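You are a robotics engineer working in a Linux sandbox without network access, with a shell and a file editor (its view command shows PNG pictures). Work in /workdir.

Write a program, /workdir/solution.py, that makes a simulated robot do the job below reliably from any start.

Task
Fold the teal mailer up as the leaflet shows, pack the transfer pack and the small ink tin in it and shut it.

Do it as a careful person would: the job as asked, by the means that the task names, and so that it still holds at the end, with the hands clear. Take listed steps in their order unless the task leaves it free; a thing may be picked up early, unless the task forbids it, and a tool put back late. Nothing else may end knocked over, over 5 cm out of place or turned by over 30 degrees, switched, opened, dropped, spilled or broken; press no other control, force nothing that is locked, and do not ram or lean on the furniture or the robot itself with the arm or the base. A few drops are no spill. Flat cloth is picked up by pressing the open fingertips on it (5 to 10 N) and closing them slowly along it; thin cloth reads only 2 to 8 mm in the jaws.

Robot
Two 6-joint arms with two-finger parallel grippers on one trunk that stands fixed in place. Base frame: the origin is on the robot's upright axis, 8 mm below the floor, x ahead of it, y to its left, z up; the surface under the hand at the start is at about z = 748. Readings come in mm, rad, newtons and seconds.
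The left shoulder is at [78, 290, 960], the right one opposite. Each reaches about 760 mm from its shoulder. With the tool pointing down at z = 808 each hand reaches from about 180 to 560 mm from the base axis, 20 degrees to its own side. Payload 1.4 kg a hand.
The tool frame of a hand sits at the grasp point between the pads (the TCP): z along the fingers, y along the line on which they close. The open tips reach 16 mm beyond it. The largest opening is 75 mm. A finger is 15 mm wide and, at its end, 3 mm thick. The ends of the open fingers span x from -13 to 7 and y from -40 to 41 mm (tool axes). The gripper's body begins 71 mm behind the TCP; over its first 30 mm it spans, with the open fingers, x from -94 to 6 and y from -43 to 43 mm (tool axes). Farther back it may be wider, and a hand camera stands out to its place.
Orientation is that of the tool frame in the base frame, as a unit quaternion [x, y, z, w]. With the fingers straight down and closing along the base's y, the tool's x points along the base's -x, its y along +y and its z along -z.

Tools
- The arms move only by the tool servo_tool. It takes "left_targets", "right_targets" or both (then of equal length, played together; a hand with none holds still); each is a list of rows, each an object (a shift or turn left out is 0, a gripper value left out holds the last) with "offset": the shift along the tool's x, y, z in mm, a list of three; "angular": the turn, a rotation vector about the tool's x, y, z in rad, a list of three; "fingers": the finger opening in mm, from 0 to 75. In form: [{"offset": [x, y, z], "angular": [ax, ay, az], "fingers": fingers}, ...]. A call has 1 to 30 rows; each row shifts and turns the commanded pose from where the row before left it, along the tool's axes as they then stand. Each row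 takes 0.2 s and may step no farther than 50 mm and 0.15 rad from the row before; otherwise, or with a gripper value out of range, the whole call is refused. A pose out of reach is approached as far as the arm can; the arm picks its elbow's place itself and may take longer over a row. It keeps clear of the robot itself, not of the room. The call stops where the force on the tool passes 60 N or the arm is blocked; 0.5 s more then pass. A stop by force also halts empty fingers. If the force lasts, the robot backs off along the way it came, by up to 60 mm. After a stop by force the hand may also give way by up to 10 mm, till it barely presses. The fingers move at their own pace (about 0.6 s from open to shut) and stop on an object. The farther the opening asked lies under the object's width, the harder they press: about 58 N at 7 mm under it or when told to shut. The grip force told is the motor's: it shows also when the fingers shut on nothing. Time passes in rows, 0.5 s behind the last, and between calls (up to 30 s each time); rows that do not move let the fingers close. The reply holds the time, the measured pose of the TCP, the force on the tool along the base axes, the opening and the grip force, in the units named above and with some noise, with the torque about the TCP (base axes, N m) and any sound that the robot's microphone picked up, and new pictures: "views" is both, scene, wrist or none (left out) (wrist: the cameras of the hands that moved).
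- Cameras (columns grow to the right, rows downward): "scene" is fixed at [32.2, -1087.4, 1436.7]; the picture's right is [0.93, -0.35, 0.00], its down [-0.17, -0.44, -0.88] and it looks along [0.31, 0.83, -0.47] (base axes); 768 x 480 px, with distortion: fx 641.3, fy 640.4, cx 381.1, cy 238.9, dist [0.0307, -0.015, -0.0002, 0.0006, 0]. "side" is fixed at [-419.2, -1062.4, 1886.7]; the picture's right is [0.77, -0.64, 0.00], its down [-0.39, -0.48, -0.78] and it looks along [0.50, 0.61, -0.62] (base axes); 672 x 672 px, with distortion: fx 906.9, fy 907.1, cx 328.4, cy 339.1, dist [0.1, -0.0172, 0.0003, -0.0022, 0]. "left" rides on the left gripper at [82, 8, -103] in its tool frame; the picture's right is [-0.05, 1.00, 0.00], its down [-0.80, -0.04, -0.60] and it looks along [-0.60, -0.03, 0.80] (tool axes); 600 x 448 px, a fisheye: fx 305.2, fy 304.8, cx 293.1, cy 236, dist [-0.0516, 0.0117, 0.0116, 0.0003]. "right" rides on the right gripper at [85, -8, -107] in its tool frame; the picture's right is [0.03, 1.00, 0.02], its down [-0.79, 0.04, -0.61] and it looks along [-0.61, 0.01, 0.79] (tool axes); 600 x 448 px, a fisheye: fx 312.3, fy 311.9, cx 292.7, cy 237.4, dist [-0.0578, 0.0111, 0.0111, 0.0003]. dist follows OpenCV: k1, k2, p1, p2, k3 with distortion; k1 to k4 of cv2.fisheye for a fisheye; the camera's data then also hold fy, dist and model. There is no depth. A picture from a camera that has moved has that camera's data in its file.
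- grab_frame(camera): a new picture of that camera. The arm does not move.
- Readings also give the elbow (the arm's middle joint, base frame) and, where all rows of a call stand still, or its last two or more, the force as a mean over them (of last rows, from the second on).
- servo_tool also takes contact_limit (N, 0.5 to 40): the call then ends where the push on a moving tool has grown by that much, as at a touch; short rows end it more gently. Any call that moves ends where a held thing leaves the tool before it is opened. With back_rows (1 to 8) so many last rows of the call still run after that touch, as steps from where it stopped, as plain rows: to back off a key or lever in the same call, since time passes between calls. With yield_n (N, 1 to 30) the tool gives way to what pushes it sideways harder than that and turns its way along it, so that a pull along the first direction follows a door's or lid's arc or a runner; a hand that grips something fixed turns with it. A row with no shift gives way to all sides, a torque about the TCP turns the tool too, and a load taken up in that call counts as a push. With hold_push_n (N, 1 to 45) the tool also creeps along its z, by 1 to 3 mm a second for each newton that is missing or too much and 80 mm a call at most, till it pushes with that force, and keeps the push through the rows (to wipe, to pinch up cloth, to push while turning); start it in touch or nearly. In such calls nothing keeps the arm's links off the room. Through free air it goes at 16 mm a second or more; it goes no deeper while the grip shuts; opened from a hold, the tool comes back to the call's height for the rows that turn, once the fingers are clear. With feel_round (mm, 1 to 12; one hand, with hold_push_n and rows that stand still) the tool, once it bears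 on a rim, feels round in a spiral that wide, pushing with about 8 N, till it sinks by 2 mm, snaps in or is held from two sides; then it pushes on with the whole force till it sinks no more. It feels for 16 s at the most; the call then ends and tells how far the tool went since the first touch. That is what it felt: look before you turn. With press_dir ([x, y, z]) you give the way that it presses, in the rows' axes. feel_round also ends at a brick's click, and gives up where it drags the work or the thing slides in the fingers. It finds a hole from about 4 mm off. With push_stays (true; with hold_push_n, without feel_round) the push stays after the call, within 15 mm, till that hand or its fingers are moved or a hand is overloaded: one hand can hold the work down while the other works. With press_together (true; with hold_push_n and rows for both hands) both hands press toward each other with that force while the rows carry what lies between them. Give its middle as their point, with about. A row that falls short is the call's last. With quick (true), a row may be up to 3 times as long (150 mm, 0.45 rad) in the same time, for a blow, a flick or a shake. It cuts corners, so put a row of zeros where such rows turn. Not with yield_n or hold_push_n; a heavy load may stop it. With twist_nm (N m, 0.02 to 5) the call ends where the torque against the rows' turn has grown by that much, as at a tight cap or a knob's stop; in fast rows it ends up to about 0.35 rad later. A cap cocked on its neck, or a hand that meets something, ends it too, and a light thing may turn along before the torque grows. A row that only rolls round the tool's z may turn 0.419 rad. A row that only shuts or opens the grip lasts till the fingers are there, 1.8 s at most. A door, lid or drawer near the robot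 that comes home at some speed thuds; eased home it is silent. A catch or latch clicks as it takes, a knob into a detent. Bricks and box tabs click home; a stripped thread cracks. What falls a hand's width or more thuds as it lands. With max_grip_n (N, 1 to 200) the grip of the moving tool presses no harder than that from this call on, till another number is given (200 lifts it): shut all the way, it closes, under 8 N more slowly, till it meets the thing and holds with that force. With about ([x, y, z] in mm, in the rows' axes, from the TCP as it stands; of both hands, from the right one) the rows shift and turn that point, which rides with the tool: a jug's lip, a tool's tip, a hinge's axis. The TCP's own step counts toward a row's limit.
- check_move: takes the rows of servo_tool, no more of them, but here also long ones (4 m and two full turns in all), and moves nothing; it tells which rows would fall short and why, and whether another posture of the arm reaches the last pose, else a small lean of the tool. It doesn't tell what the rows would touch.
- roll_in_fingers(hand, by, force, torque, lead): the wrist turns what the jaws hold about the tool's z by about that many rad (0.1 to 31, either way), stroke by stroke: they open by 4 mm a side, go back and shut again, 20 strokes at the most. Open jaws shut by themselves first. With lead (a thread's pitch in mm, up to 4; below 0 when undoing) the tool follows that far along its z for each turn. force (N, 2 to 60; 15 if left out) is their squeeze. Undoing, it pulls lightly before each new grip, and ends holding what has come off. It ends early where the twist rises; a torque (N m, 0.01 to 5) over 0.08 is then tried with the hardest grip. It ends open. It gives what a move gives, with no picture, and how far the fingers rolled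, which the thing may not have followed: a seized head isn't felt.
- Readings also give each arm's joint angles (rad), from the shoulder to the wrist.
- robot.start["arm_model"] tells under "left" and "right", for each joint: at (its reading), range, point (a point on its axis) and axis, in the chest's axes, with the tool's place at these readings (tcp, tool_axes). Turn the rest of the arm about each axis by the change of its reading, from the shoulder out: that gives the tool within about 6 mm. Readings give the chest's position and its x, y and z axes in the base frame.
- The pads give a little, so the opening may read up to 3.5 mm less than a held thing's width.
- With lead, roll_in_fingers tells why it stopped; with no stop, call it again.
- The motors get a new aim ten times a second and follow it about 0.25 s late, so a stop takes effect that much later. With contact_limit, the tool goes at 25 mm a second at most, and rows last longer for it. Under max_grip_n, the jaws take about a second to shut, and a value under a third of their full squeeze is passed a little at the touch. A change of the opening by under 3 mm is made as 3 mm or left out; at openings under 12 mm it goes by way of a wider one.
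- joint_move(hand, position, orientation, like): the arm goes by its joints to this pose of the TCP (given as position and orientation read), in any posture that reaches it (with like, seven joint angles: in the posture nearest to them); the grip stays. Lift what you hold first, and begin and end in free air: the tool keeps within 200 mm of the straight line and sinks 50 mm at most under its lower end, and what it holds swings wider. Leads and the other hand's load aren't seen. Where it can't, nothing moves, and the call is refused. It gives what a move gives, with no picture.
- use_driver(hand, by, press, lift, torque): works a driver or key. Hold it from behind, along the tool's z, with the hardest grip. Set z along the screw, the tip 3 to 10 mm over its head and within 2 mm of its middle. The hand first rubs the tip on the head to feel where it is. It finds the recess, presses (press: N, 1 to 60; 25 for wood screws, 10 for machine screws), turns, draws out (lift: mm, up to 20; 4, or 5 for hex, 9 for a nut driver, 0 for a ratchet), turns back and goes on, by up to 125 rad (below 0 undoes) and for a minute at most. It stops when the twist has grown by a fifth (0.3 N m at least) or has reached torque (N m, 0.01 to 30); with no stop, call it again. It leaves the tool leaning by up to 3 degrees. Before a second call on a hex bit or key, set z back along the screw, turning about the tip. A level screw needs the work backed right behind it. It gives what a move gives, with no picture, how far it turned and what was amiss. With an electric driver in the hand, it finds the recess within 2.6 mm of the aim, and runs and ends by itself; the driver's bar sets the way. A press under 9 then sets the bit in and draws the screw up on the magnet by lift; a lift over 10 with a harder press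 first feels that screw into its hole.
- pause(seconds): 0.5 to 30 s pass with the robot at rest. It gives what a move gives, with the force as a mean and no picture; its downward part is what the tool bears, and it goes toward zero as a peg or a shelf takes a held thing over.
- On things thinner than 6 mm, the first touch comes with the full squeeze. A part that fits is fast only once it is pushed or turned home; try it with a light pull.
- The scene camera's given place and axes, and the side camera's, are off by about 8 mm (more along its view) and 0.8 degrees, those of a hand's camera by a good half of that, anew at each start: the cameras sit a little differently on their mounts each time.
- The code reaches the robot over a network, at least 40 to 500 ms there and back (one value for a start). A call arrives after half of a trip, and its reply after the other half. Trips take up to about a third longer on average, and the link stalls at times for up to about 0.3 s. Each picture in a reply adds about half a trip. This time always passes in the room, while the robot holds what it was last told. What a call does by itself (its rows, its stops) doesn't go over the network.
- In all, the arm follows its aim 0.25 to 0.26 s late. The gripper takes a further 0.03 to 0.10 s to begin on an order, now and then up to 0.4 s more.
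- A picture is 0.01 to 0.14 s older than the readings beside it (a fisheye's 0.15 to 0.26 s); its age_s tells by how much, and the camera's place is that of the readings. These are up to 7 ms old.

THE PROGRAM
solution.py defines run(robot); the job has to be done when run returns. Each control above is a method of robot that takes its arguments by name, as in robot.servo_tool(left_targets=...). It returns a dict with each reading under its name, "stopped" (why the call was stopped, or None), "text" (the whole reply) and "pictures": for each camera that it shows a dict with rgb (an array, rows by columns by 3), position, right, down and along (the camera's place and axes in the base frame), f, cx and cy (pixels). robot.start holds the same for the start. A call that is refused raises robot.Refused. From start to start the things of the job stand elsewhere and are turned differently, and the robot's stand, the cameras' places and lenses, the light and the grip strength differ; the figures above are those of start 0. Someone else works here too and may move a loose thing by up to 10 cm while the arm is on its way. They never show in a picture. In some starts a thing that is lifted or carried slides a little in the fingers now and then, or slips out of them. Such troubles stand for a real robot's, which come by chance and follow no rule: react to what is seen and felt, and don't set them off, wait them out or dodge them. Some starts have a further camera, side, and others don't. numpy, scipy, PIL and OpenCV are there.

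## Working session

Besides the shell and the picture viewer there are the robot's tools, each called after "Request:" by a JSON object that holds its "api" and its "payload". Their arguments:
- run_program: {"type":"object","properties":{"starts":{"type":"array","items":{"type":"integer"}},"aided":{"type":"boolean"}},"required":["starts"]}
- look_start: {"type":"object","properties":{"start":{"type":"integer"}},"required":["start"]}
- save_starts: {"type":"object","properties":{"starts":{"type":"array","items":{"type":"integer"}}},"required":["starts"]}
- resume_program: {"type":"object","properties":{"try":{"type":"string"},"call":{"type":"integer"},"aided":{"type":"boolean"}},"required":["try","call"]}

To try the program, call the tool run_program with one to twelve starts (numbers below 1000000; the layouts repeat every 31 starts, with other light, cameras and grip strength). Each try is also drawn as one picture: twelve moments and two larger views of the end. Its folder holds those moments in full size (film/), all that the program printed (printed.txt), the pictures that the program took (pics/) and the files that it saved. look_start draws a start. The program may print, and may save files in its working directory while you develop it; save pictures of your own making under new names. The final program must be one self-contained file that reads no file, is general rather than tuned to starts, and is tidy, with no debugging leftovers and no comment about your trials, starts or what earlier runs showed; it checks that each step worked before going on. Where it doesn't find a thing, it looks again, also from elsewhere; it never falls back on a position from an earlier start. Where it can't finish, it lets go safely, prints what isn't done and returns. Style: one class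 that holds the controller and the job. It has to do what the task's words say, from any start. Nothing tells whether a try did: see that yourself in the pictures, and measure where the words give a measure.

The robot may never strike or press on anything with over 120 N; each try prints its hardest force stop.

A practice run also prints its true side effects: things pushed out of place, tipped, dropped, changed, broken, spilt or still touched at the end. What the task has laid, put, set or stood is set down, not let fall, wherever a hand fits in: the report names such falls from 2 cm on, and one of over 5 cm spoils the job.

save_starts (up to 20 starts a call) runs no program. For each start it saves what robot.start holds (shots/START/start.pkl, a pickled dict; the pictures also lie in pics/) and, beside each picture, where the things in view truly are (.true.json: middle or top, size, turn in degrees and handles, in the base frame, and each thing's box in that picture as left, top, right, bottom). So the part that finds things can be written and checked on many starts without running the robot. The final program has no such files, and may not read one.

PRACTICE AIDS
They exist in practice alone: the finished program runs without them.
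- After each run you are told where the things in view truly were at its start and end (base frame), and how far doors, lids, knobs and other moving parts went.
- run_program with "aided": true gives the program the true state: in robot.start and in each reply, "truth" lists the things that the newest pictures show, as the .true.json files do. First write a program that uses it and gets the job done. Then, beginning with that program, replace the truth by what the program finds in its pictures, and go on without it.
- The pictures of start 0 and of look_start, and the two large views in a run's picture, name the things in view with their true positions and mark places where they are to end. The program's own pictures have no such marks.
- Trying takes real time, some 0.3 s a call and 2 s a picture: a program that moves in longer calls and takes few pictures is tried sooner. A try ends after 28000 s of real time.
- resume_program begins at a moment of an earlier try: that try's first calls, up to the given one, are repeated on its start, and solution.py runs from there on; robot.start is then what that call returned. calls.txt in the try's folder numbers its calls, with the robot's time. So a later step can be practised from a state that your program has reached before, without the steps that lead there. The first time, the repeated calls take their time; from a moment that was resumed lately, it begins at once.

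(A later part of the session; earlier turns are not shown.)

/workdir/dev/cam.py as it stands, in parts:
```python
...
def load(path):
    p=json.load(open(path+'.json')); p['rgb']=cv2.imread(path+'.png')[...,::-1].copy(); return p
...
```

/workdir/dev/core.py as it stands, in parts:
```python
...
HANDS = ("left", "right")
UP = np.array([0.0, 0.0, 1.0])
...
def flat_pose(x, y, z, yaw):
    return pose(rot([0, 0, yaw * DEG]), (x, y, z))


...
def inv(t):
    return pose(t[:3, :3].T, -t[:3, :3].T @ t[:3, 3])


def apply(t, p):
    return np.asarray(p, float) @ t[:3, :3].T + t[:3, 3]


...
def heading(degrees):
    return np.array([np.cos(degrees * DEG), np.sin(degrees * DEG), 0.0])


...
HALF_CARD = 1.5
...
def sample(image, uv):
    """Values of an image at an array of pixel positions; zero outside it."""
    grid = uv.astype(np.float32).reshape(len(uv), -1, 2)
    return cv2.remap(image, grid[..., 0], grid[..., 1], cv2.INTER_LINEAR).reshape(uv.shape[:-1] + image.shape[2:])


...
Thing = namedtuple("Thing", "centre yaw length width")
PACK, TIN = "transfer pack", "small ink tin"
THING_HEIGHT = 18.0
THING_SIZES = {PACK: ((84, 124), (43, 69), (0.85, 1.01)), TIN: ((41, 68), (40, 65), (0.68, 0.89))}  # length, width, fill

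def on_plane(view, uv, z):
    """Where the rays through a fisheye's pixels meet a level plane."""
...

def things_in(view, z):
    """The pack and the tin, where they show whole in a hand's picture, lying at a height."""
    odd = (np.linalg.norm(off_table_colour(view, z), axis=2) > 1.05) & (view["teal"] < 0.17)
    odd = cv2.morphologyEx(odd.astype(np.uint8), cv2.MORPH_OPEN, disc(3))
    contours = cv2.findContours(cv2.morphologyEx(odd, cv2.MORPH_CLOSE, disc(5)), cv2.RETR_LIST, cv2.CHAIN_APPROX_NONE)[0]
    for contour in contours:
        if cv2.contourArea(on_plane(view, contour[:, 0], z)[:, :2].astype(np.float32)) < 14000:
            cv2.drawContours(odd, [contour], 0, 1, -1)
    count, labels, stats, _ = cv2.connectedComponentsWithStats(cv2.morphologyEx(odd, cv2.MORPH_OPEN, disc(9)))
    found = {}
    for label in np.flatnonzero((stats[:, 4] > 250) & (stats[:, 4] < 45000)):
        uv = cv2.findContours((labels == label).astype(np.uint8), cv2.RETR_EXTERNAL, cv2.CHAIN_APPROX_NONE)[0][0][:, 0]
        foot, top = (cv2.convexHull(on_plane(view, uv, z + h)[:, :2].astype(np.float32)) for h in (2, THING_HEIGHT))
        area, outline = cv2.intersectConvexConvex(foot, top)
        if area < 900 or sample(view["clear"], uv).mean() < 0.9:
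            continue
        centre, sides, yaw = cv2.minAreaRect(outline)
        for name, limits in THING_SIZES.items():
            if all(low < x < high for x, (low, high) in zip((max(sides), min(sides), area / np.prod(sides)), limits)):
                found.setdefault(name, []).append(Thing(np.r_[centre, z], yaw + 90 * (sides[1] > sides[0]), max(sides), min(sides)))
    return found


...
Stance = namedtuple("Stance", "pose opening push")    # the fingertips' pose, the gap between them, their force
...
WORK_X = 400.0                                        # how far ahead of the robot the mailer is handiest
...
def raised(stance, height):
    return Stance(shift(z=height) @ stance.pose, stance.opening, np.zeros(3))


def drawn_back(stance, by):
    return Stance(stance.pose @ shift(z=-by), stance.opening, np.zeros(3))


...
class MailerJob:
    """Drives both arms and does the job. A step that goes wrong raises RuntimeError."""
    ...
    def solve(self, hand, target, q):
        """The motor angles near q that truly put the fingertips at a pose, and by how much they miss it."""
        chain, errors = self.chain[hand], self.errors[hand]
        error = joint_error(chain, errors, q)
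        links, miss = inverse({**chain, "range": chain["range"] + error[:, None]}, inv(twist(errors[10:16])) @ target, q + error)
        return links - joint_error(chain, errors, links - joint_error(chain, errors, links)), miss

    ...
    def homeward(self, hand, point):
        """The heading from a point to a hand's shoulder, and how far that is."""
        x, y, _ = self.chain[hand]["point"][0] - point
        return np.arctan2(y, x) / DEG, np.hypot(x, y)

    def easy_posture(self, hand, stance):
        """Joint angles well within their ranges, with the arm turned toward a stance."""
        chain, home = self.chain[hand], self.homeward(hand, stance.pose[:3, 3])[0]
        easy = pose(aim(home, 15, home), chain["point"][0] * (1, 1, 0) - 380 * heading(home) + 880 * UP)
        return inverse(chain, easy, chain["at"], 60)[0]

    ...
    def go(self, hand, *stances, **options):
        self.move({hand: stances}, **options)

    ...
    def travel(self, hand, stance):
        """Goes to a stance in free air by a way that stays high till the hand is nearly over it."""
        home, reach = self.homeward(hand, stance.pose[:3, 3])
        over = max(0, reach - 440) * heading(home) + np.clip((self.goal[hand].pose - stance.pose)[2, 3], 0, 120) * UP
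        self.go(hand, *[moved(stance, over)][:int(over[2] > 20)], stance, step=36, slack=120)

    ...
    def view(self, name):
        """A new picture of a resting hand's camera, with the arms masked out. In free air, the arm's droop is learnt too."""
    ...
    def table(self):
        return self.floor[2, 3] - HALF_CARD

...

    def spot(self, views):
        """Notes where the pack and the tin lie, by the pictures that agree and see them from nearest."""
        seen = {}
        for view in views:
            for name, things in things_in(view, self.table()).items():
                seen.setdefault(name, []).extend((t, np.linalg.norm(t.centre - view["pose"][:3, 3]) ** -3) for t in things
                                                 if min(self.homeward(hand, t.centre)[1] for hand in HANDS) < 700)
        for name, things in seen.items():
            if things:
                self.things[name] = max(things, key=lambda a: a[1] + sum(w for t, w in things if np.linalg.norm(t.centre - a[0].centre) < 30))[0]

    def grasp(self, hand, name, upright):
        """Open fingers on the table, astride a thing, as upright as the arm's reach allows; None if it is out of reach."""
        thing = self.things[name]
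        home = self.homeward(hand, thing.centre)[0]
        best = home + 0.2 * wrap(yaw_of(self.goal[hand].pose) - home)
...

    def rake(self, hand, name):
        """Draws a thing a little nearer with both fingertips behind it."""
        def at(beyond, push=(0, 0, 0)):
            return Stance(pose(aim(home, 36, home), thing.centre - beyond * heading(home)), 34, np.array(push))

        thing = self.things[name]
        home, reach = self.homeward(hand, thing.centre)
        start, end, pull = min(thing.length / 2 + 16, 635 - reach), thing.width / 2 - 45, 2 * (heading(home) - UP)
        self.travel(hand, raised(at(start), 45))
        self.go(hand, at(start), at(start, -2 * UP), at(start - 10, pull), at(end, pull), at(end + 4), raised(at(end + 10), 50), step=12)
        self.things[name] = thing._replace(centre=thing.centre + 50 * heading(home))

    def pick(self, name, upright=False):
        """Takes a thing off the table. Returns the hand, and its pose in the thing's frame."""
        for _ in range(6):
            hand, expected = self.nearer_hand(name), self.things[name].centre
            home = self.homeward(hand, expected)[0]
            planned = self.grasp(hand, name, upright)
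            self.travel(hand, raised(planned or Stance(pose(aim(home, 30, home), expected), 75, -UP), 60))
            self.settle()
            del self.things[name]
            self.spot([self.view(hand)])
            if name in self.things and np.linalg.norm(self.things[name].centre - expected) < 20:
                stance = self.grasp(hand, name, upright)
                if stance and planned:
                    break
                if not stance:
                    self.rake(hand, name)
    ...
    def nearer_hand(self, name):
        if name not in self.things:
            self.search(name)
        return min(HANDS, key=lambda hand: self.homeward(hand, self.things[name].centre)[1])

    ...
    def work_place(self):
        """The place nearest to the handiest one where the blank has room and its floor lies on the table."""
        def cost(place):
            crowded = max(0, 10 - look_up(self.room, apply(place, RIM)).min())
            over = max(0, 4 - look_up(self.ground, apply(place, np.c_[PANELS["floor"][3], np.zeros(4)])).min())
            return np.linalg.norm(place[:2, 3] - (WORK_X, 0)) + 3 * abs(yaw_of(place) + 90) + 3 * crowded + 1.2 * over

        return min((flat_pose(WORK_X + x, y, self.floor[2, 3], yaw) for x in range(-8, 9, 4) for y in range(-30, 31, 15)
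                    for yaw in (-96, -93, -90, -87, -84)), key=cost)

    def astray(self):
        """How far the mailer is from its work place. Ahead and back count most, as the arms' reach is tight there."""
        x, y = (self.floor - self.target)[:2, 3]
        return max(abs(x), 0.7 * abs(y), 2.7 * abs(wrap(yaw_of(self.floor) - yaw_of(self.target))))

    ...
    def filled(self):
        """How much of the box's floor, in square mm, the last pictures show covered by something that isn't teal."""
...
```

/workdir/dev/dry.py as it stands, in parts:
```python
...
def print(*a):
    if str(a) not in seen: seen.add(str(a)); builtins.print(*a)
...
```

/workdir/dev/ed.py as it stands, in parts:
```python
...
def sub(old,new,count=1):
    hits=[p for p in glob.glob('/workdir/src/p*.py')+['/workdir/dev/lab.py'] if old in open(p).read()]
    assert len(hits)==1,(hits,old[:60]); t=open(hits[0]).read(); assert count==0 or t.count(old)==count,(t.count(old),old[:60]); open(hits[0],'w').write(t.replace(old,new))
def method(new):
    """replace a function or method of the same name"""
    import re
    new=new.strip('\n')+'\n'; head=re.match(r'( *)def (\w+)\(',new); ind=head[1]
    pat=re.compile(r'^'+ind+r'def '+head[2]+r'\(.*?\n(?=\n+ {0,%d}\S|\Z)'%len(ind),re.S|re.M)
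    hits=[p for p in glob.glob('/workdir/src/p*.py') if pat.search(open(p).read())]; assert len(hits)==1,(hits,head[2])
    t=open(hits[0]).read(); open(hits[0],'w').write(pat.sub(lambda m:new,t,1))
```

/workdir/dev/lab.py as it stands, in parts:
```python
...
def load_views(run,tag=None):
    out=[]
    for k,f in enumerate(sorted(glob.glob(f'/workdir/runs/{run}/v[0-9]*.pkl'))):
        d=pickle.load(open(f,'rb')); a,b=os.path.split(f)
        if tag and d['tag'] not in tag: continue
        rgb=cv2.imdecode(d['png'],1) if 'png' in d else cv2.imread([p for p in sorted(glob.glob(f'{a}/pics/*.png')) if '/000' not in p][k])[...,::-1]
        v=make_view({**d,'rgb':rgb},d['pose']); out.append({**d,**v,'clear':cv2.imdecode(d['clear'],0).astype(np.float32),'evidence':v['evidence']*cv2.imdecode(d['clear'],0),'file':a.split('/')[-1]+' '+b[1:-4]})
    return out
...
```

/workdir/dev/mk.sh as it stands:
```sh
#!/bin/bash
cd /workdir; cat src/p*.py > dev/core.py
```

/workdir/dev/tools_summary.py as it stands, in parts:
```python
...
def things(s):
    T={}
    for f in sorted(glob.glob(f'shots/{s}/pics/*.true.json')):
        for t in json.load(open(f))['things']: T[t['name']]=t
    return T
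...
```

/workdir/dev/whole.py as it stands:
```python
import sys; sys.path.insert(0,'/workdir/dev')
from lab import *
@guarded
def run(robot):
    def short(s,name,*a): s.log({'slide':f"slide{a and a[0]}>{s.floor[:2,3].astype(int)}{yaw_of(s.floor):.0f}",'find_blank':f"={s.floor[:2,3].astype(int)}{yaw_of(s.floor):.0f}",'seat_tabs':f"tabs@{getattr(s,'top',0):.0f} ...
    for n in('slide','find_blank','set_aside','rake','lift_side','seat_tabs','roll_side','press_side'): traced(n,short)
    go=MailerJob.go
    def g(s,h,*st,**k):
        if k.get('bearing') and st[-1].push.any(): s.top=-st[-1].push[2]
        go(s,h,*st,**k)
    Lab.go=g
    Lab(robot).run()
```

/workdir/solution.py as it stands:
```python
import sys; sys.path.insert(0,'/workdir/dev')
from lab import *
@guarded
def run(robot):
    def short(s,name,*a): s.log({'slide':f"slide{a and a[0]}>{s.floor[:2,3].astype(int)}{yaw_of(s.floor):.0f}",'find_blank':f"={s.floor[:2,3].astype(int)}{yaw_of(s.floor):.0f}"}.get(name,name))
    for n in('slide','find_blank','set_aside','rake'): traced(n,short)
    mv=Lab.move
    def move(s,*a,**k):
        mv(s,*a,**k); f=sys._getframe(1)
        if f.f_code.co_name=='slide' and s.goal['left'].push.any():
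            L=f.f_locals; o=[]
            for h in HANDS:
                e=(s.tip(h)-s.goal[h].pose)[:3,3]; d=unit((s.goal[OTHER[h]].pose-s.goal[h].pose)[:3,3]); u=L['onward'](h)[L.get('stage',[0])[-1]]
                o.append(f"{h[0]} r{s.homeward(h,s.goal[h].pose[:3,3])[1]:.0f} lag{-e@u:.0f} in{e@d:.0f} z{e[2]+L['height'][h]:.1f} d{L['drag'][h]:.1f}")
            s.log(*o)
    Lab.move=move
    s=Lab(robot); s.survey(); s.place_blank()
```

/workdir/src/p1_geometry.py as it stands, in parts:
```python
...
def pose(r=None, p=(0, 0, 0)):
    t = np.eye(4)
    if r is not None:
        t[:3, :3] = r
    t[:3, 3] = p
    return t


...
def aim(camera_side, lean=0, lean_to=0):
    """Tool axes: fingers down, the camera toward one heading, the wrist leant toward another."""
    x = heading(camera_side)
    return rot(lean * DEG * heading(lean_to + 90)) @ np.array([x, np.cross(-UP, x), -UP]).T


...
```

View /workdir/v/a.png

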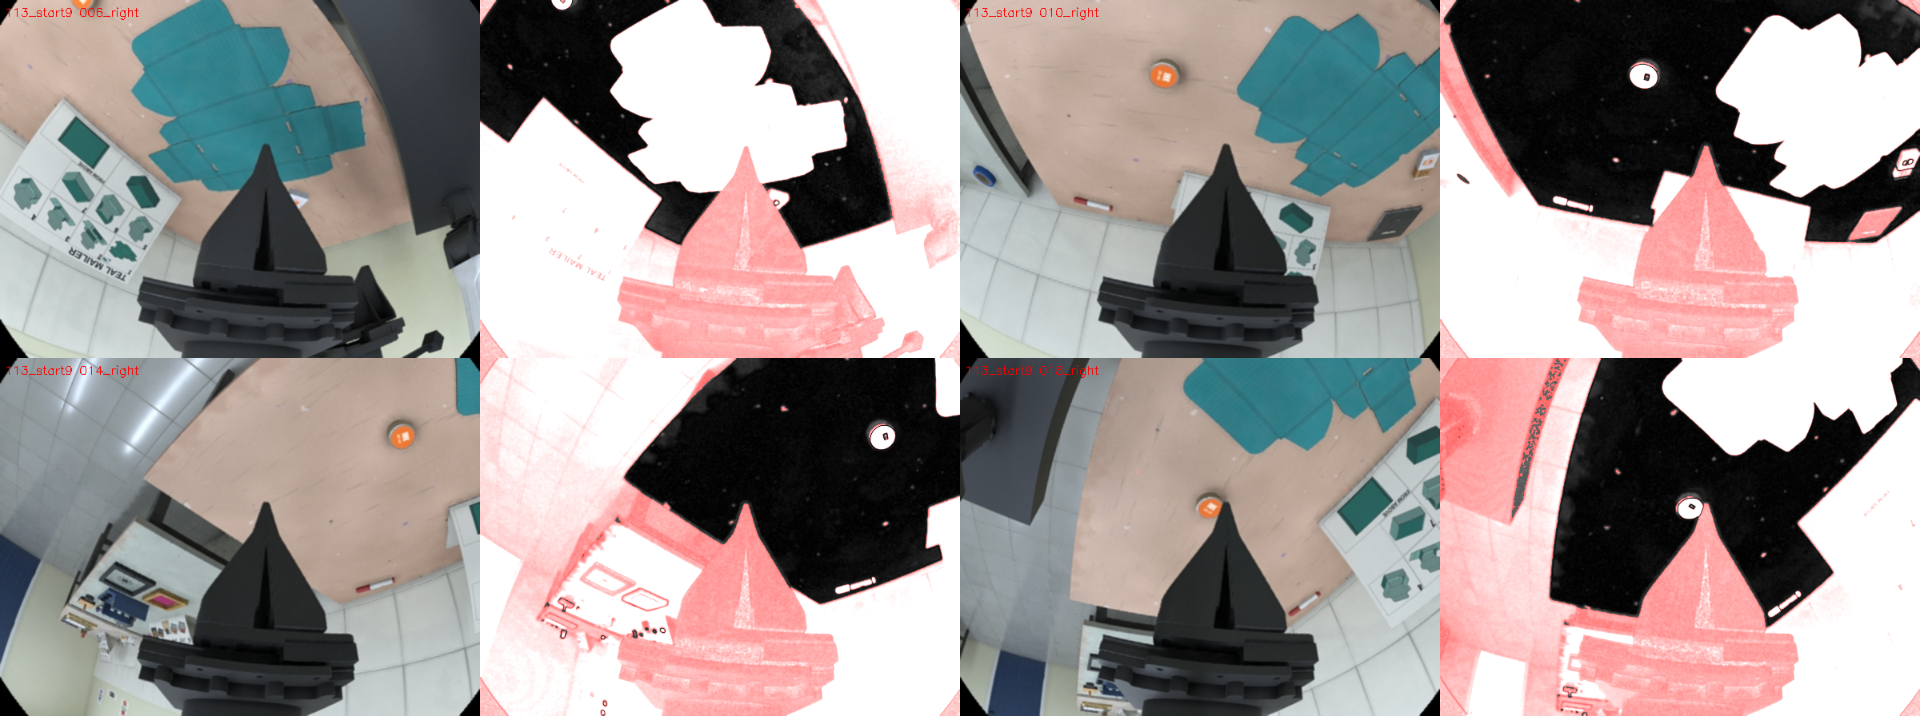

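```bash
cd /workdir && python3 - <<'E'
import json,glob
for n in range(31):
    T={}
    for f in glob.glob(f'shots/{n}/**/*.true.json',recursive=True):
        d=json.load(open(f)); d=d if isinstance(d,list) else d.get('things',d)
        for t in d: T[t['name']]=t
    print(n,*[f"{k[-4:]} {T[k]['size']} t{T[k].get('tilt')}" for k in('transfer pack','small ink tin') if k in T], [k for k in T if not k.startswith('teal') and k not in('transfer pack','small ink tin')] if n<3 else '')
E
ls -d runs/*/ | while read d; do n=$(ls $d/v0*.pkl 2>/dev/null | wc -l); [ $n -gt 7 ] && [ -e $d/v005_left.pkl ] && echo -n "$(basename $d):$n "; done; du -sh runs; df -h /workdir | tail -1
```

```text
0 pack [100.0, 54.0, 19.0] t0  tin [58.0, 58.0, 19.0] t0 []
1 pack [101.0, 54.0, 17.0] t0  tin [50.0, 50.0, 19.0] t0 []
2 pack [102.0, 55.0, 17.0] t0  tin [57.0, 57.0, 19.0] t0 []
3 pack [103.0, 55.0, 18.0] t0  tin [54.0, 54.0, 17.0] t0 
4 pack [105.0, 57.0, 19.0] t0  tin [52.0, 52.0, 19.0] t0 
5 pack [93.0, 50.0, 17.0] t0  tin [56.0, 56.0, 19.0] t0 
6 pack [107.0, 58.0, 19.0] t0  tin [55.0, 55.0, 17.0] t0 
7 pack [98.0, 53.0, 17.0] t0  tin [53.0, 53.0, 18.0] t0 
8 pack [102.0, 55.0, 18.0] t0  tin [56.0, 56.0, 19.0] t0 
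9 pack [96.0, 52.0, 18.0] t0  tin [50.0, 50.0, 17.0] t0 
10 pack [96.0, 52.0, 17.0] t0  tin [51.0, 51.0, 18.0] t0 
11 pack [97.0, 52.0, 17.0] t0  tin [52.0, 52.0, 17.0] t0 
12 pack [104.0, 56.0, 19.0] t0  tin [53.0, 53.0, 17.0] t0 
13 pack [106.0, 57.0, 17.0] t0  tin [52.0, 52.0, 18.0] t0 
14 pack [103.0, 56.0, 19.0] t0  tin [58.0, 58.0, 17.0] t0 
15 pack [107.0, 58.0, 19.0] t0  tin [52.0, 52.0, 19.0] t0 
16 pack [99.0, 54.0, 17.0] t0  tin [52.0, 52.0, 17.0] t0 
17 pack [108.0, 58.0, 18.0] t0  tin [53.0, 53.0, 17.0] t0 
18 pack [97.0, 52.0, 19.0] t0  tin [50.0, 50.0, 19.0] t0 
19 pack [106.0, 57.0, 19.0] t0  tin [56.0, 56.0, 19.0] t0 
20 pack [99.0, 53.0, 17.0] t0  tin [50.0, 50.0, 19.0] t0 
21 pack [108.0, 58.0, 18.0] t0  tin [52.0, 52.0, 19.0] t0 
22 pack [93.0, 50.0, 18.0] t0  tin [57.0, 57.0, 17.0] t0 
23 pack [96.0, 52.0, 19.0] t0  tin [53.0, 53.0, 19.0] t0 
24 pack [93.0, 50.0, 17.0] t0  tin [56.0, 56.0, 18.0] t0 
25 pack [100.0, 54.0, 17.0] t0  tin [52.0, 52.0, 17.0] t0 
26 pack [99.0, 53.0, 17.0] t0  tin [51.0, 51.0, 19.0] t0 
27 pack [102.0, 55.0, 19.0] t0  tin [51.0, 51.0, 17.0] t0 
28 pack [101.0, 55.0, 19.0] t0  tin [50.0, 50.0, 19.0] t0 
29 pack [100.0, 54.0, 17.0] t0  tin [56.0, 56.0, 17.0] t0 
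30 pack [99.0, 54.0, 17.0] t0  tin [51.0, 51.0, 17.0] t0 
063_start19:23 063_start20:9 064_start5:22 065_start5:33 075_start12:35 075_start20:37 075_start8:33 084_start1:35 084_start12:35 084_start2:33 084_start20:37 091_start0:23 091_start20:13 091_start9:27 092_start1:35 092_start15:8 092_start20:30 092_start27:33 095_start15:38 095_start20:36 095_start27:33 095_start9:35 113_start11:29 113_start20:20 113_start33:31 113_start9:30 115_start20:20 116_start20:40 5.5G	runs
/dev/vda        252G  7.3G   74G   9% /
```

```bash
cd /workdir && cat dev/dry.py dev/ed.py; sed -n 1,60p src/p1_geometry.py
```

```text
"""dry run of solution.py on a perfect robot without physics: reach, row limits, arm clearance, names"""
import sys,runpy,symtable,builtins,os
os.makedirs('/tmp/dry',exist_ok=True); os.chdir('/tmp/dry')
import lab
from lab import *
def names(t,G):
    for sy in t.get_symbols():
        if t.get_name()!='top' and sy.is_global() and sy.is_referenced() and sy.get_name() not in G and not hasattr(builtins,sy.get_name()): print('UNDEFINED',sy.get_name(),'in',t.get_name())
    for c in t.get_children(): names(c,G)
names(symtable.symtable(open('/workdir/dev/core.py').read(),'c','exec'),vars(lab))
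class Fake:
    Refused=ValueError
    start=pickle.load(open('/workdir/shots/8/start.pkl','rb'))
    def servo_tool(s,**k):
        for h in HANDS:
            for r in k.get(h+'_targets',[]):
                if np.linalg.norm(r.get('offset',0))>50 or np.linalg.norm(r.get('angular',0))>.15: print('ROW TOO LONG',h,r)
        return s.pause()
    def pause(s,**k):
        L=s.lab; r=dict(L.reply); r['stopped']=None
        for h in HANDS:
            T=forward(L.chain[h],L.aimed[h])[0]@inv(TIP); r[h+'_position']=T[:3,3]; r[h+'_orientation']=Rotation.from_matrix(T[:3,:3]).as_quat()
            r[h+'_joint angles']=np.insert(L.aimed[h],2,0); r[h+'_gripper_width']=max(2*any(f.name in('pinch','lift_front','raise_back','fold_side','bring_back') for f in traceback.extract_stack()),L.goal[h].opening); r['heard']='click, click'; r[h+'_grasp_force']=3
        return r
    joint_move=pause
    def grab_frame(s,camera): return s.start
BN=['fore']*7+['wrist']+['rail']*6+['body']*3+['cam']*3
F=Fake(); init=Lab.__init__
def i2(s,*a,**k): init(s,*a,**k); sight(s,'left'); F.lab=s; s.card=(6,); s.worst=999; s.dry=True; s.warn=''
Lab.__init__=i2; plan=Lab.plan
def p2(s,h,st,slack,b):
    q=s.aimed[h]
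    for x in st:
        q2,miss=s.solve(h,x.pose,q)
        if miss>slack: print('UNREACH',h,apply(inv(s.floor),x.pose[:3,3]),np.round(inverse(s.chain[h],x.pose,q)[0],2).tolist()); break
        q=q2; t,pp,ax=forward(s.chain[h],q); A=arm_balls(s.chain[h],q+np.cross(ax,t[:3,3]-pp)@x.push/STIFFNESS)
        sh=np.minimum(155-A[:,0]+A[:,3],842-A[:,2]+A[:,3])
        if sh.max()>0: s.warn=f'SHELF {BN[sh.argmax()]} {sh.max():.0f}'
        if (arm_balls(s.chain[h],q)@[0,0,1,-1]<s.floor[2,3]+5).any(): s.warn='TABLE'
        A0=arm_balls(s.chain[h],inverse(s.chain[h],x.pose,q)[0])
        for n,t in panel_poses(s.floor,s.angles).items():
            p=apply(inv(t),A0[:,:3]); ol=PANELS[n][3].astype(np.float32)
            d=np.hypot([max(0,-cv2.pointPolygonTest(ol,(float(a),float(b)),True)) for a,b in p[:,:2]],p[:,2])-1.5-A0[:,3]
            if d.min()<s.card[0]: s.card=(round(d.min()),h,BN[d.argmin()],n)
        s.balls[h].append((A,A0))
    return plan(s,h,st,slack,b)
Lab.plan=p2
def pl(s,plans,o):
    r=MailerJob.play(s,plans,o); s.reply=F.pause(); return r
Lab.play=pl
seen=set()
def print(*a):
    if str(a) not in seen: seen.add(str(a)); builtins.print(*a)
def pk(s,tag,*a,**k):
    if s.worst<25: print(tag,'arms',round(s.worst),*s.pair)
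    if s.warn: print(tag,s.warn)
    if len(s.card)>1: print(tag,'card',*s.card)
    s.card=(6,); s.worst=999; s.warn=''
def mv(s,*a,**k):
    s.balls={h:[[arm_balls(s.chain[h],inverse(s.chain[h],p,s.aimed[h])[0]) for p in(s.command[h],s.goal[h].pose)]] for h in HANDS}
    MailerJob.move(s,*a,**k)
    for i in range(1,max(map(len,s.balls.values()))):
      for m in 0,1:
        A,B=(b[min(i,len(b)-1)][m] for b in s.balls.values()); D=np.linalg.norm(A[:,None,:3]-B[None,:,:3],axis=2)-A[:,None,3]-B[None,:,3]
        if D.min()<s.worst: s.worst=D.min(); s.pair=[BN[i] for i in np.unravel_index(D.argmin(),D.shape)]+['true']*m
    f=[f for f in traceback.extract_stack() if f.name not in('mv','go','g','run','_run_code','_run_module_code','run_path','<module>','<lambda>','attempt','_attempt','work')]; pk(s,'>'.join(x.name for x in f)+f':{traceback.extract_stack()[-2].lineno if not f else f[-1].lineno}')
Lab.move=mv; Lab.peek=pk; Lab.cheat=lambda s:None

import json,core
def layout(n):
    T={}
    for f in glob.glob(f'/workdir/shots/{n}/pics/*.true.json'): T.update({t['name']:t for t in json.load(open(f))['things']})
    return T
def sight(s,h,anew=False):
    if s.floor is None: s.truth=T; s.floor=s.true_floor(); s.world=np.eye(4)
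    s.sightings.append((h,)); return True
def spot(s,v):
    if not hasattr(s,'mem'): s.mem={n:Thing(np.r_[T[n]['centre'][:2],s.table()],T[n]['yaw'],*T[n]['size'][:2]) for n in(PACK,TIN)}
    s.mem.update(s.things); s.things.update(s.mem)
def chart(v,M,th):
    x=table_grid(0,CELL)[...,0].astype(np.float32); c=float((M@MIDDLE)[0,3]); return x-(c-205),max(c+280,700)-x
Lab.sight=sight; Lab.spot=spot; Lab.view=lambda s,h:None; core.chart_table=chart; Lab.check_held=lambda *a:None; Lab.measure=lambda *a,**k:None; import itertools; cnt=itertools.count(); Lab.filled=lambda s:1000*next(cnt)
def rk(s,h,n): MailerJob.rake(s,h,n); s.mem.update(s.things); builtins.print('rake',end=' ')
Lab.rake=rk
for n in ([] if 'n' in sys.argv else range(31) if 'all' in sys.argv else sys.argv[1:] or [8]):
    T=layout(n); builtins.print(n,end=' '); runpy.run_path('/workdir/solution.py')['run'](F)
print('dry done')
import glob
def sub(old,new,count=1):
    hits=[p for p in glob.glob('/workdir/src/p*.py')+['/workdir/dev/lab.py'] if old in open(p).read()]
    assert len(hits)==1,(hits,old[:60]); t=open(hits[0]).read(); assert count==0 or t.count(old)==count,(t.count(old),old[:60]); open(hits[0],'w').write(t.replace(old,new))
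def method(new):
    """replace a function or method of the same name"""
    import re
    new=new.strip('\n')+'\n'; head=re.match(r'( *)def (\w+)\(',new); ind=head[1]
    pat=re.compile(r'^'+ind+r'def '+head[2]+r'\(.*?\n(?=\n+ {0,%d}\S|\Z)'%len(ind),re.S|re.M)
    hits=[p for p in glob.glob('/workdir/src/p*.py') if pat.search(open(p).read())]; assert len(hits)==1,(hits,head[2])
    t=open(hits[0]).read(); open(hits[0],'w').write(pat.sub(lambda m:new,t,1))
"""Folds the teal mailer up, packs the transfer pack and the ink tin, and shuts it.

Lengths are in mm, forces in N. The mailer's frame has its origin in the middle
of the floor panel: x along the width, y toward the lid, z up.
"""
import re
from collections import namedtuple
from contextlib import suppress

import cv2
import numpy as np
from scipy.ndimage import map_coordinates
from scipy.sparse import csr_matrix
from scipy.sparse.csgraph import dijkstra
from scipy.spatial.transform import Rotation

DEG = np.pi / 180
HANDS = ("left", "right")
UP = np.array([0.0, 0.0, 1.0])


# ------------------------------------------------------------------ poses

def rot(v):
    """Rotation matrix of a rotation vector."""
    v = np.asarray(v, float)
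    a = np.sqrt(v @ v)
    if a < 1e-12:
        return np.eye(3)
    x, y, z = v / a
    k = np.array([[0, -z, y], [z, 0, -x], [-y, x, 0]])
    return np.eye(3) + np.sin(a) * k + (1 - np.cos(a)) * k @ k


def rotvec(r):
    v = np.array([r[2, 1] - r[1, 2], r[0, 2] - r[2, 0], r[1, 0] - r[0, 1]]) / 2
    s, c = np.sqrt(v @ v), (r[0, 0] + r[1, 1] + r[2, 2] - 1) / 2
    if s < 1e-3 and c < 0:
        return Rotation.from_matrix(r[:3, :3]).as_rotvec()
    return v * (np.arctan2(s, c) / s if s > 1e-12 else 1)


def pose(r=None, p=(0, 0, 0)):
    t = np.eye(4)
    if r is not None:
        t[:3, :3] = r
    t[:3, 3] = p
    return t


def shift(x=0, y=0, z=0):
    return pose(None, (x, y, z))


def twist(x):
    return pose(rot(x[:3]), x[3:6])


def flat_pose(x, y, z, yaw):
    return pose(rot([0, 0, yaw * DEG]), (x, y, z))
```

```bash
cd /tmp && python3 - <<'E'
import sys; sys.path.insert(0,'/workdir/dev')
from lab import *
class R: 
    Refused=ValueError; start=pickle.load(open('/workdir/shots/8/start.pkl','rb'))
s=MailerJob(R)
for lean in (26,34,36,40,45,50,55):
  for roll in (0,90):
    o=[]
    for z in (740,758):
        best=0
        for r in range(560,760,4):
            st=Stance(pose(aim(180,lean,180+roll),(60+r,300,z)),0,np.zeros(3))
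            if s.solve('left',st.pose,s.easy_posture('left',st))[1]<1: best=r
        o.append(best)
    print(lean,roll,o,end=' | ')
  print()
E
grep -n "def aim" -A8 /workdir/src/p1_geometry.py; python3 - <<'E'
import json,glob,numpy as np
o=[]
for n in range(31):
    T={}
    for f in glob.glob(f'/workdir/shots/{n}/pics/*.true.json'): T.update({t['name']:t for t in json.load(open(f))['things']})
    o.append(f"{n}:"+"/".join(f"{np.hypot(T[k]['centre'][0]-60,abs(T[k]['centre'][1])-300):.0f}" for k in('transfer pack','small ink tin')))
print(*o)
E
```

```text
26 0 [600, 600] | 26 90 [0, 0] | 
34 0 [636, 636] | 34 90 [0, 0] | 
36 0 [644, 644] | 36 90 [0, 0] | 
40 0 [660, 660] | 40 90 [0, 0] | 
45 0 [680, 680] | 45 90 [0, 0] | 
50 0 [696, 696] | 50 90 [0, 0] | 
55 0 [712, 712] | 55 90 [0, 0] | 
98:def aim(camera_side, lean=0, lean_to=0):
99-    """Tool axes: fingers down, the camera toward one heading, the wrist leant toward another."""
100-    x = heading(camera_side)
101-    return rot(lean * DEG * heading(lean_to + 90)) @ np.array([x, np.cross(-UP, x), -UP]).T
102-
103-
104-# ------------------------------------------------------------------ the arms
105-
106-JOINTS = [0, 1, 3, 4, 5, 6]
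0:446/237 1:269/245 2:318/459 3:422/342 4:348/364 5:301/240 6:245/425 7:379/358 8:274/287 9:393/382 10:311/377 11:321/289 12:403/531 13:258/447 14:489/427 15:328/515 16:444/386 17:266/296 18:419/406 19:327/472 20:556/330 21:424/319 22:364/365 23:526/324 24:256/556 25:300/243 26:359/191 27:392/375 28:331/321 29:360/285 30:369/309
```

```bash
cd /workdir && python3 - <<'E'
import sys; sys.path.insert(0,'/workdir/dev')
from ed import *
method('''
    def rake(self, hand, name):
        """Draws a thing a little nearer with both fingertips behind it or, if they don't reach so far, on top of it."""
        def at(beyond, down=0, pull=0):
            point = thing.centre - beyond * heading(home) + height * UP
            return Stance(pose(aim(home, lean, home), point), opening, pull * heading(home) - down * UP)

        thing = self.things[name]
        home, reach = self.homeward(hand, thing.centre)
        depth = np.linalg.norm(heading(thing.yaw - home)[:2] * (thing.length, thing.width)) / 2
        if reach + depth < 625:
            start, end, height, lean, opening, down = min(depth + 20, 637 - reach), depth - 50, 0, 36, 34, 2
        else:
            start, height, lean, opening, down = min(0, 672 - reach), THING_HEIGHT, 45, 20, 7
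            end = start - 55
        pull = 1.2 + 0.4 * down
        self.travel(hand, raised(at(start), 45))
        self.go(hand, at(start), at(start, down), at(start - 10, down, pull), at(end, down, pull), at(end + 4), raised(at(end + 10), 50), step=12)
        self.things[name] = thing._replace(centre=thing.centre + 50 * heading(home))
''')
sub('''        for _ in range(6):
            hand, expected = self.nearer_hand(name), self.things[name].centre''','''        for count in range(8):
            hand, expected = self.nearer_hand(name), self.things[name].centre''')
sub('''            self.travel(hand, raised(planned or Stance(pose(aim(home, 30, home), expected), 75, -UP), 60))
''','''            aimed_at = planned or drawn_back(Stance(pose(aim(home, 36, home), expected), 75, -UP), 45)
            self.travel(hand, drawn_back(aimed_at, 70 + 15 * (count % 3)))
''')
sub('''        foot, top = (cv2.convexHull(on_plane(view, uv, z + h)[:, :2].astype(np.float32)) for h in (2, THING_HEIGHT))
        area, outline = cv2.intersectConvexConvex(foot, top)
        if area < 900 or sample(view["clear"], uv).mean() < 0.9:
            continue
        centre, sides, yaw = cv2.minAreaRect(outline)
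        for name, limits in THING_SIZES.items():
            if all(low < x < high for x, (low, high) in zip((max(sides), min(sides), area / np.prod(sides)), limits)):
                found.setdefault(name, []).append(Thing(np.r_[centre, z], yaw + 90 * (sides[1] > sides[0]), max(sides), min(sides)))
    return found
''','''        foot, top = (cv2.convexHull(on_plane(view, uv, z + h)[:, :2].astype(np.float32)) for h in (2, THING_HEIGHT))
        area, both = cv2.intersectConvexConvex(foot, top)
        if area > 600 and sample(view["clear"], uv).mean() > 0.9:
            for name, thing in recognise(both, z) or recognise(top, z):    # its sides may not stand out from the table
                found.setdefault(name, []).append(thing)
    return found
''')
sub('''def things_in(view, z):''','''def recognise(outline, z):
    """The things, with their names, that an outline on the table may be."""
    centre, sides, yaw = cv2.minAreaRect(outline)
    thing = Thing(np.r_[centre, z], yaw + 90 * (sides[1] > sides[0]), max(sides), min(sides))
    shape = thing.length, thing.width, thing.length / thing.width, cv2.contourArea(outline) / np.prod(sides)
    return [(name, thing) for name, limits in THING_SHAPES.items() if all(low <= x < high for x, (low, high) in zip(shape, limits))]


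def things_in(view, z):''')
sub('''THING_SIZES = {PACK: ((84, 124), (43, 69), (0.85, 1.01)), TIN: ((41, 68), (40, 65), (0.68, 0.89))}  # length, width, fill''','''# The ranges of length, of width, of their ratio, and of the share of that rectangle that is filled.
THING_SHAPES = {PACK: ((84, 124), (43, 69), (1.5, 2.3), (0.85, 1.01)), TIN: ((41, 68), (40, 65), (1.0, 1.2), (0.68, 0.89))}''')
E
cat > dev/t20.py <<'E'
"""detection of the things over the saved views"""
import sys; sys.path.insert(0,'/workdir/dev')
from lab import *
for run in sys.argv[1:]:
    V=load_views(run,('survey','pick','search')); V=[v for v in V if v['truth']]
    if not V: continue
    z=V[-1]['floor'][2,3]-HALF_CARD; o={PACK:[],TIN:[]}; T={}
    for v in V[::-1]: T={**T,**v['truth']}; v['T']=T
    for v in V[:20]:
        for k,ts in things_in(v,z).items():
            for t in ts:
                if k in v['T']:
                    e=np.linalg.norm((t.centre-v['T'][k]['centre'])[:2]); o[k].append(f"{v['tag'][0]}{e:.0f}" if e<60 else f"FALSE{v['file'].split()[1]}{t.centre[:2].round()}")
    print(run,'pack',*o[PACK],'| tin',*o[TIN])
E
cd /tmp; python3 /workdir/dev/t20.py 063_start19 065_start5 075_start12 075_start8 084_start1 084_start2 091_start0 095_start15 095_start27 113_start11 113_start20 113_start33 113_start9
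```

```text
063_start19 pack s5 s11 s14 | tin s23 s5 s16 s26 p17
065_start5 pack s36 s4 s16 s12 p19 | tin s43 s16 p11 p11
075_start12 pack s8 s21 s13 | tin s3 s7
075_start8 pack s43 s9 p12 | tin s14 s5 s3 s14
084_start1 pack s47 s5 s2 s5 | tin s53 s13 s22 s28
084_start2 pack s11 s13 s14 p18 | tin s4 s22 s10 s14 p20 p13
091_start0 pack FALSE005_left[438. 316.] s16 s26 s7 p12 | tin s53 s4 s18
095_start15 pack s8 s5 | tin s10 s20 s19
095_start27 pack s2 s8 s23 s19 p23 s14 p15 s20 s14 | tin s21 s21 s29
113_start11 pack s11 s11 p14 p17 | tin s32 s19 s21 s20 p25 p24
113_start20 pack s46 p29 p23 | tin FALSE010_right[595. 275.] s26 s29
113_start33 pack s13 s13 s17 p17 | tin s8 s16 s9 s13 p15 p14
113_start9 pack s27 s2 s7 s11 p7 p8 s8 p5 p5 p5 | tin s9 s14 FALSE496_right[390.  20.] FALSE504_right[396.  29.] FALSE511_right[396.  28.]
```

```bash
cd /workdir && python3 - <<'E'
import sys; sys.path.insert(0,'/workdir/dev')
from ed import *
method('''
    def spot(self, views):
        """Notes where the pack and the tin lie, by the pictures that agree and see them from nearest."""
        def possible(name, point):
            in_box = np.all(np.abs(apply(inv(self.floor), point)[:2]) < (115, 75))
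            in_pack = name == TIN and PACK in self.things and np.linalg.norm(self.things[PACK].centre - point) < 45
            return not in_box and not in_pack and min(self.homeward(hand, point)[1] for hand in HANDS) < 720

        found = [(things_in(view, self.table()), view["pose"][:3, 3]) for view in views]
        for name in (PACK, TIN):
            seen = [(thing, np.linalg.norm(thing.centre - eye) ** -3) for things, eye in found for thing in things.get(name, ())
                    if possible(name, thing.centre)]
            if seen and name not in self.packed:
                self.things[name] = max(seen, key=lambda a: a[1] + sum(w for t, w in seen if np.linalg.norm(t.centre - a[0].centre) < 30))[0]
''')
sub("flat_pose(WORK_X + x, y, self.floor[2, 3], yaw) for x in range(-8, 9, 4)","flat_pose(WORK_X + x, y, self.floor[2, 3], yaw) for x in range(-4, 13, 4)")
sub('''        return max(abs(x), 0.7 * abs(y),''','''        return max(abs(x), 1.3 * (WORK_X - self.floor[0, 3]), 0.7 * abs(y),''')
E
cp dev/whole.py solution.py; python3 dev/dry.py 8 20 2>&1 | grep -v "card\|SHELF" | tail -20
```

```text
fold_side>press_side:1662 arms 23 wrist wrist true
fold_side>press_side:1663 arms 21 wrist wrist true
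fold_side>look_at_side:1130 arms 25 rail wrist true
The mailer is folded, packed and shut.
20 rake The mailer is folded, packed and shut.
dry done
```

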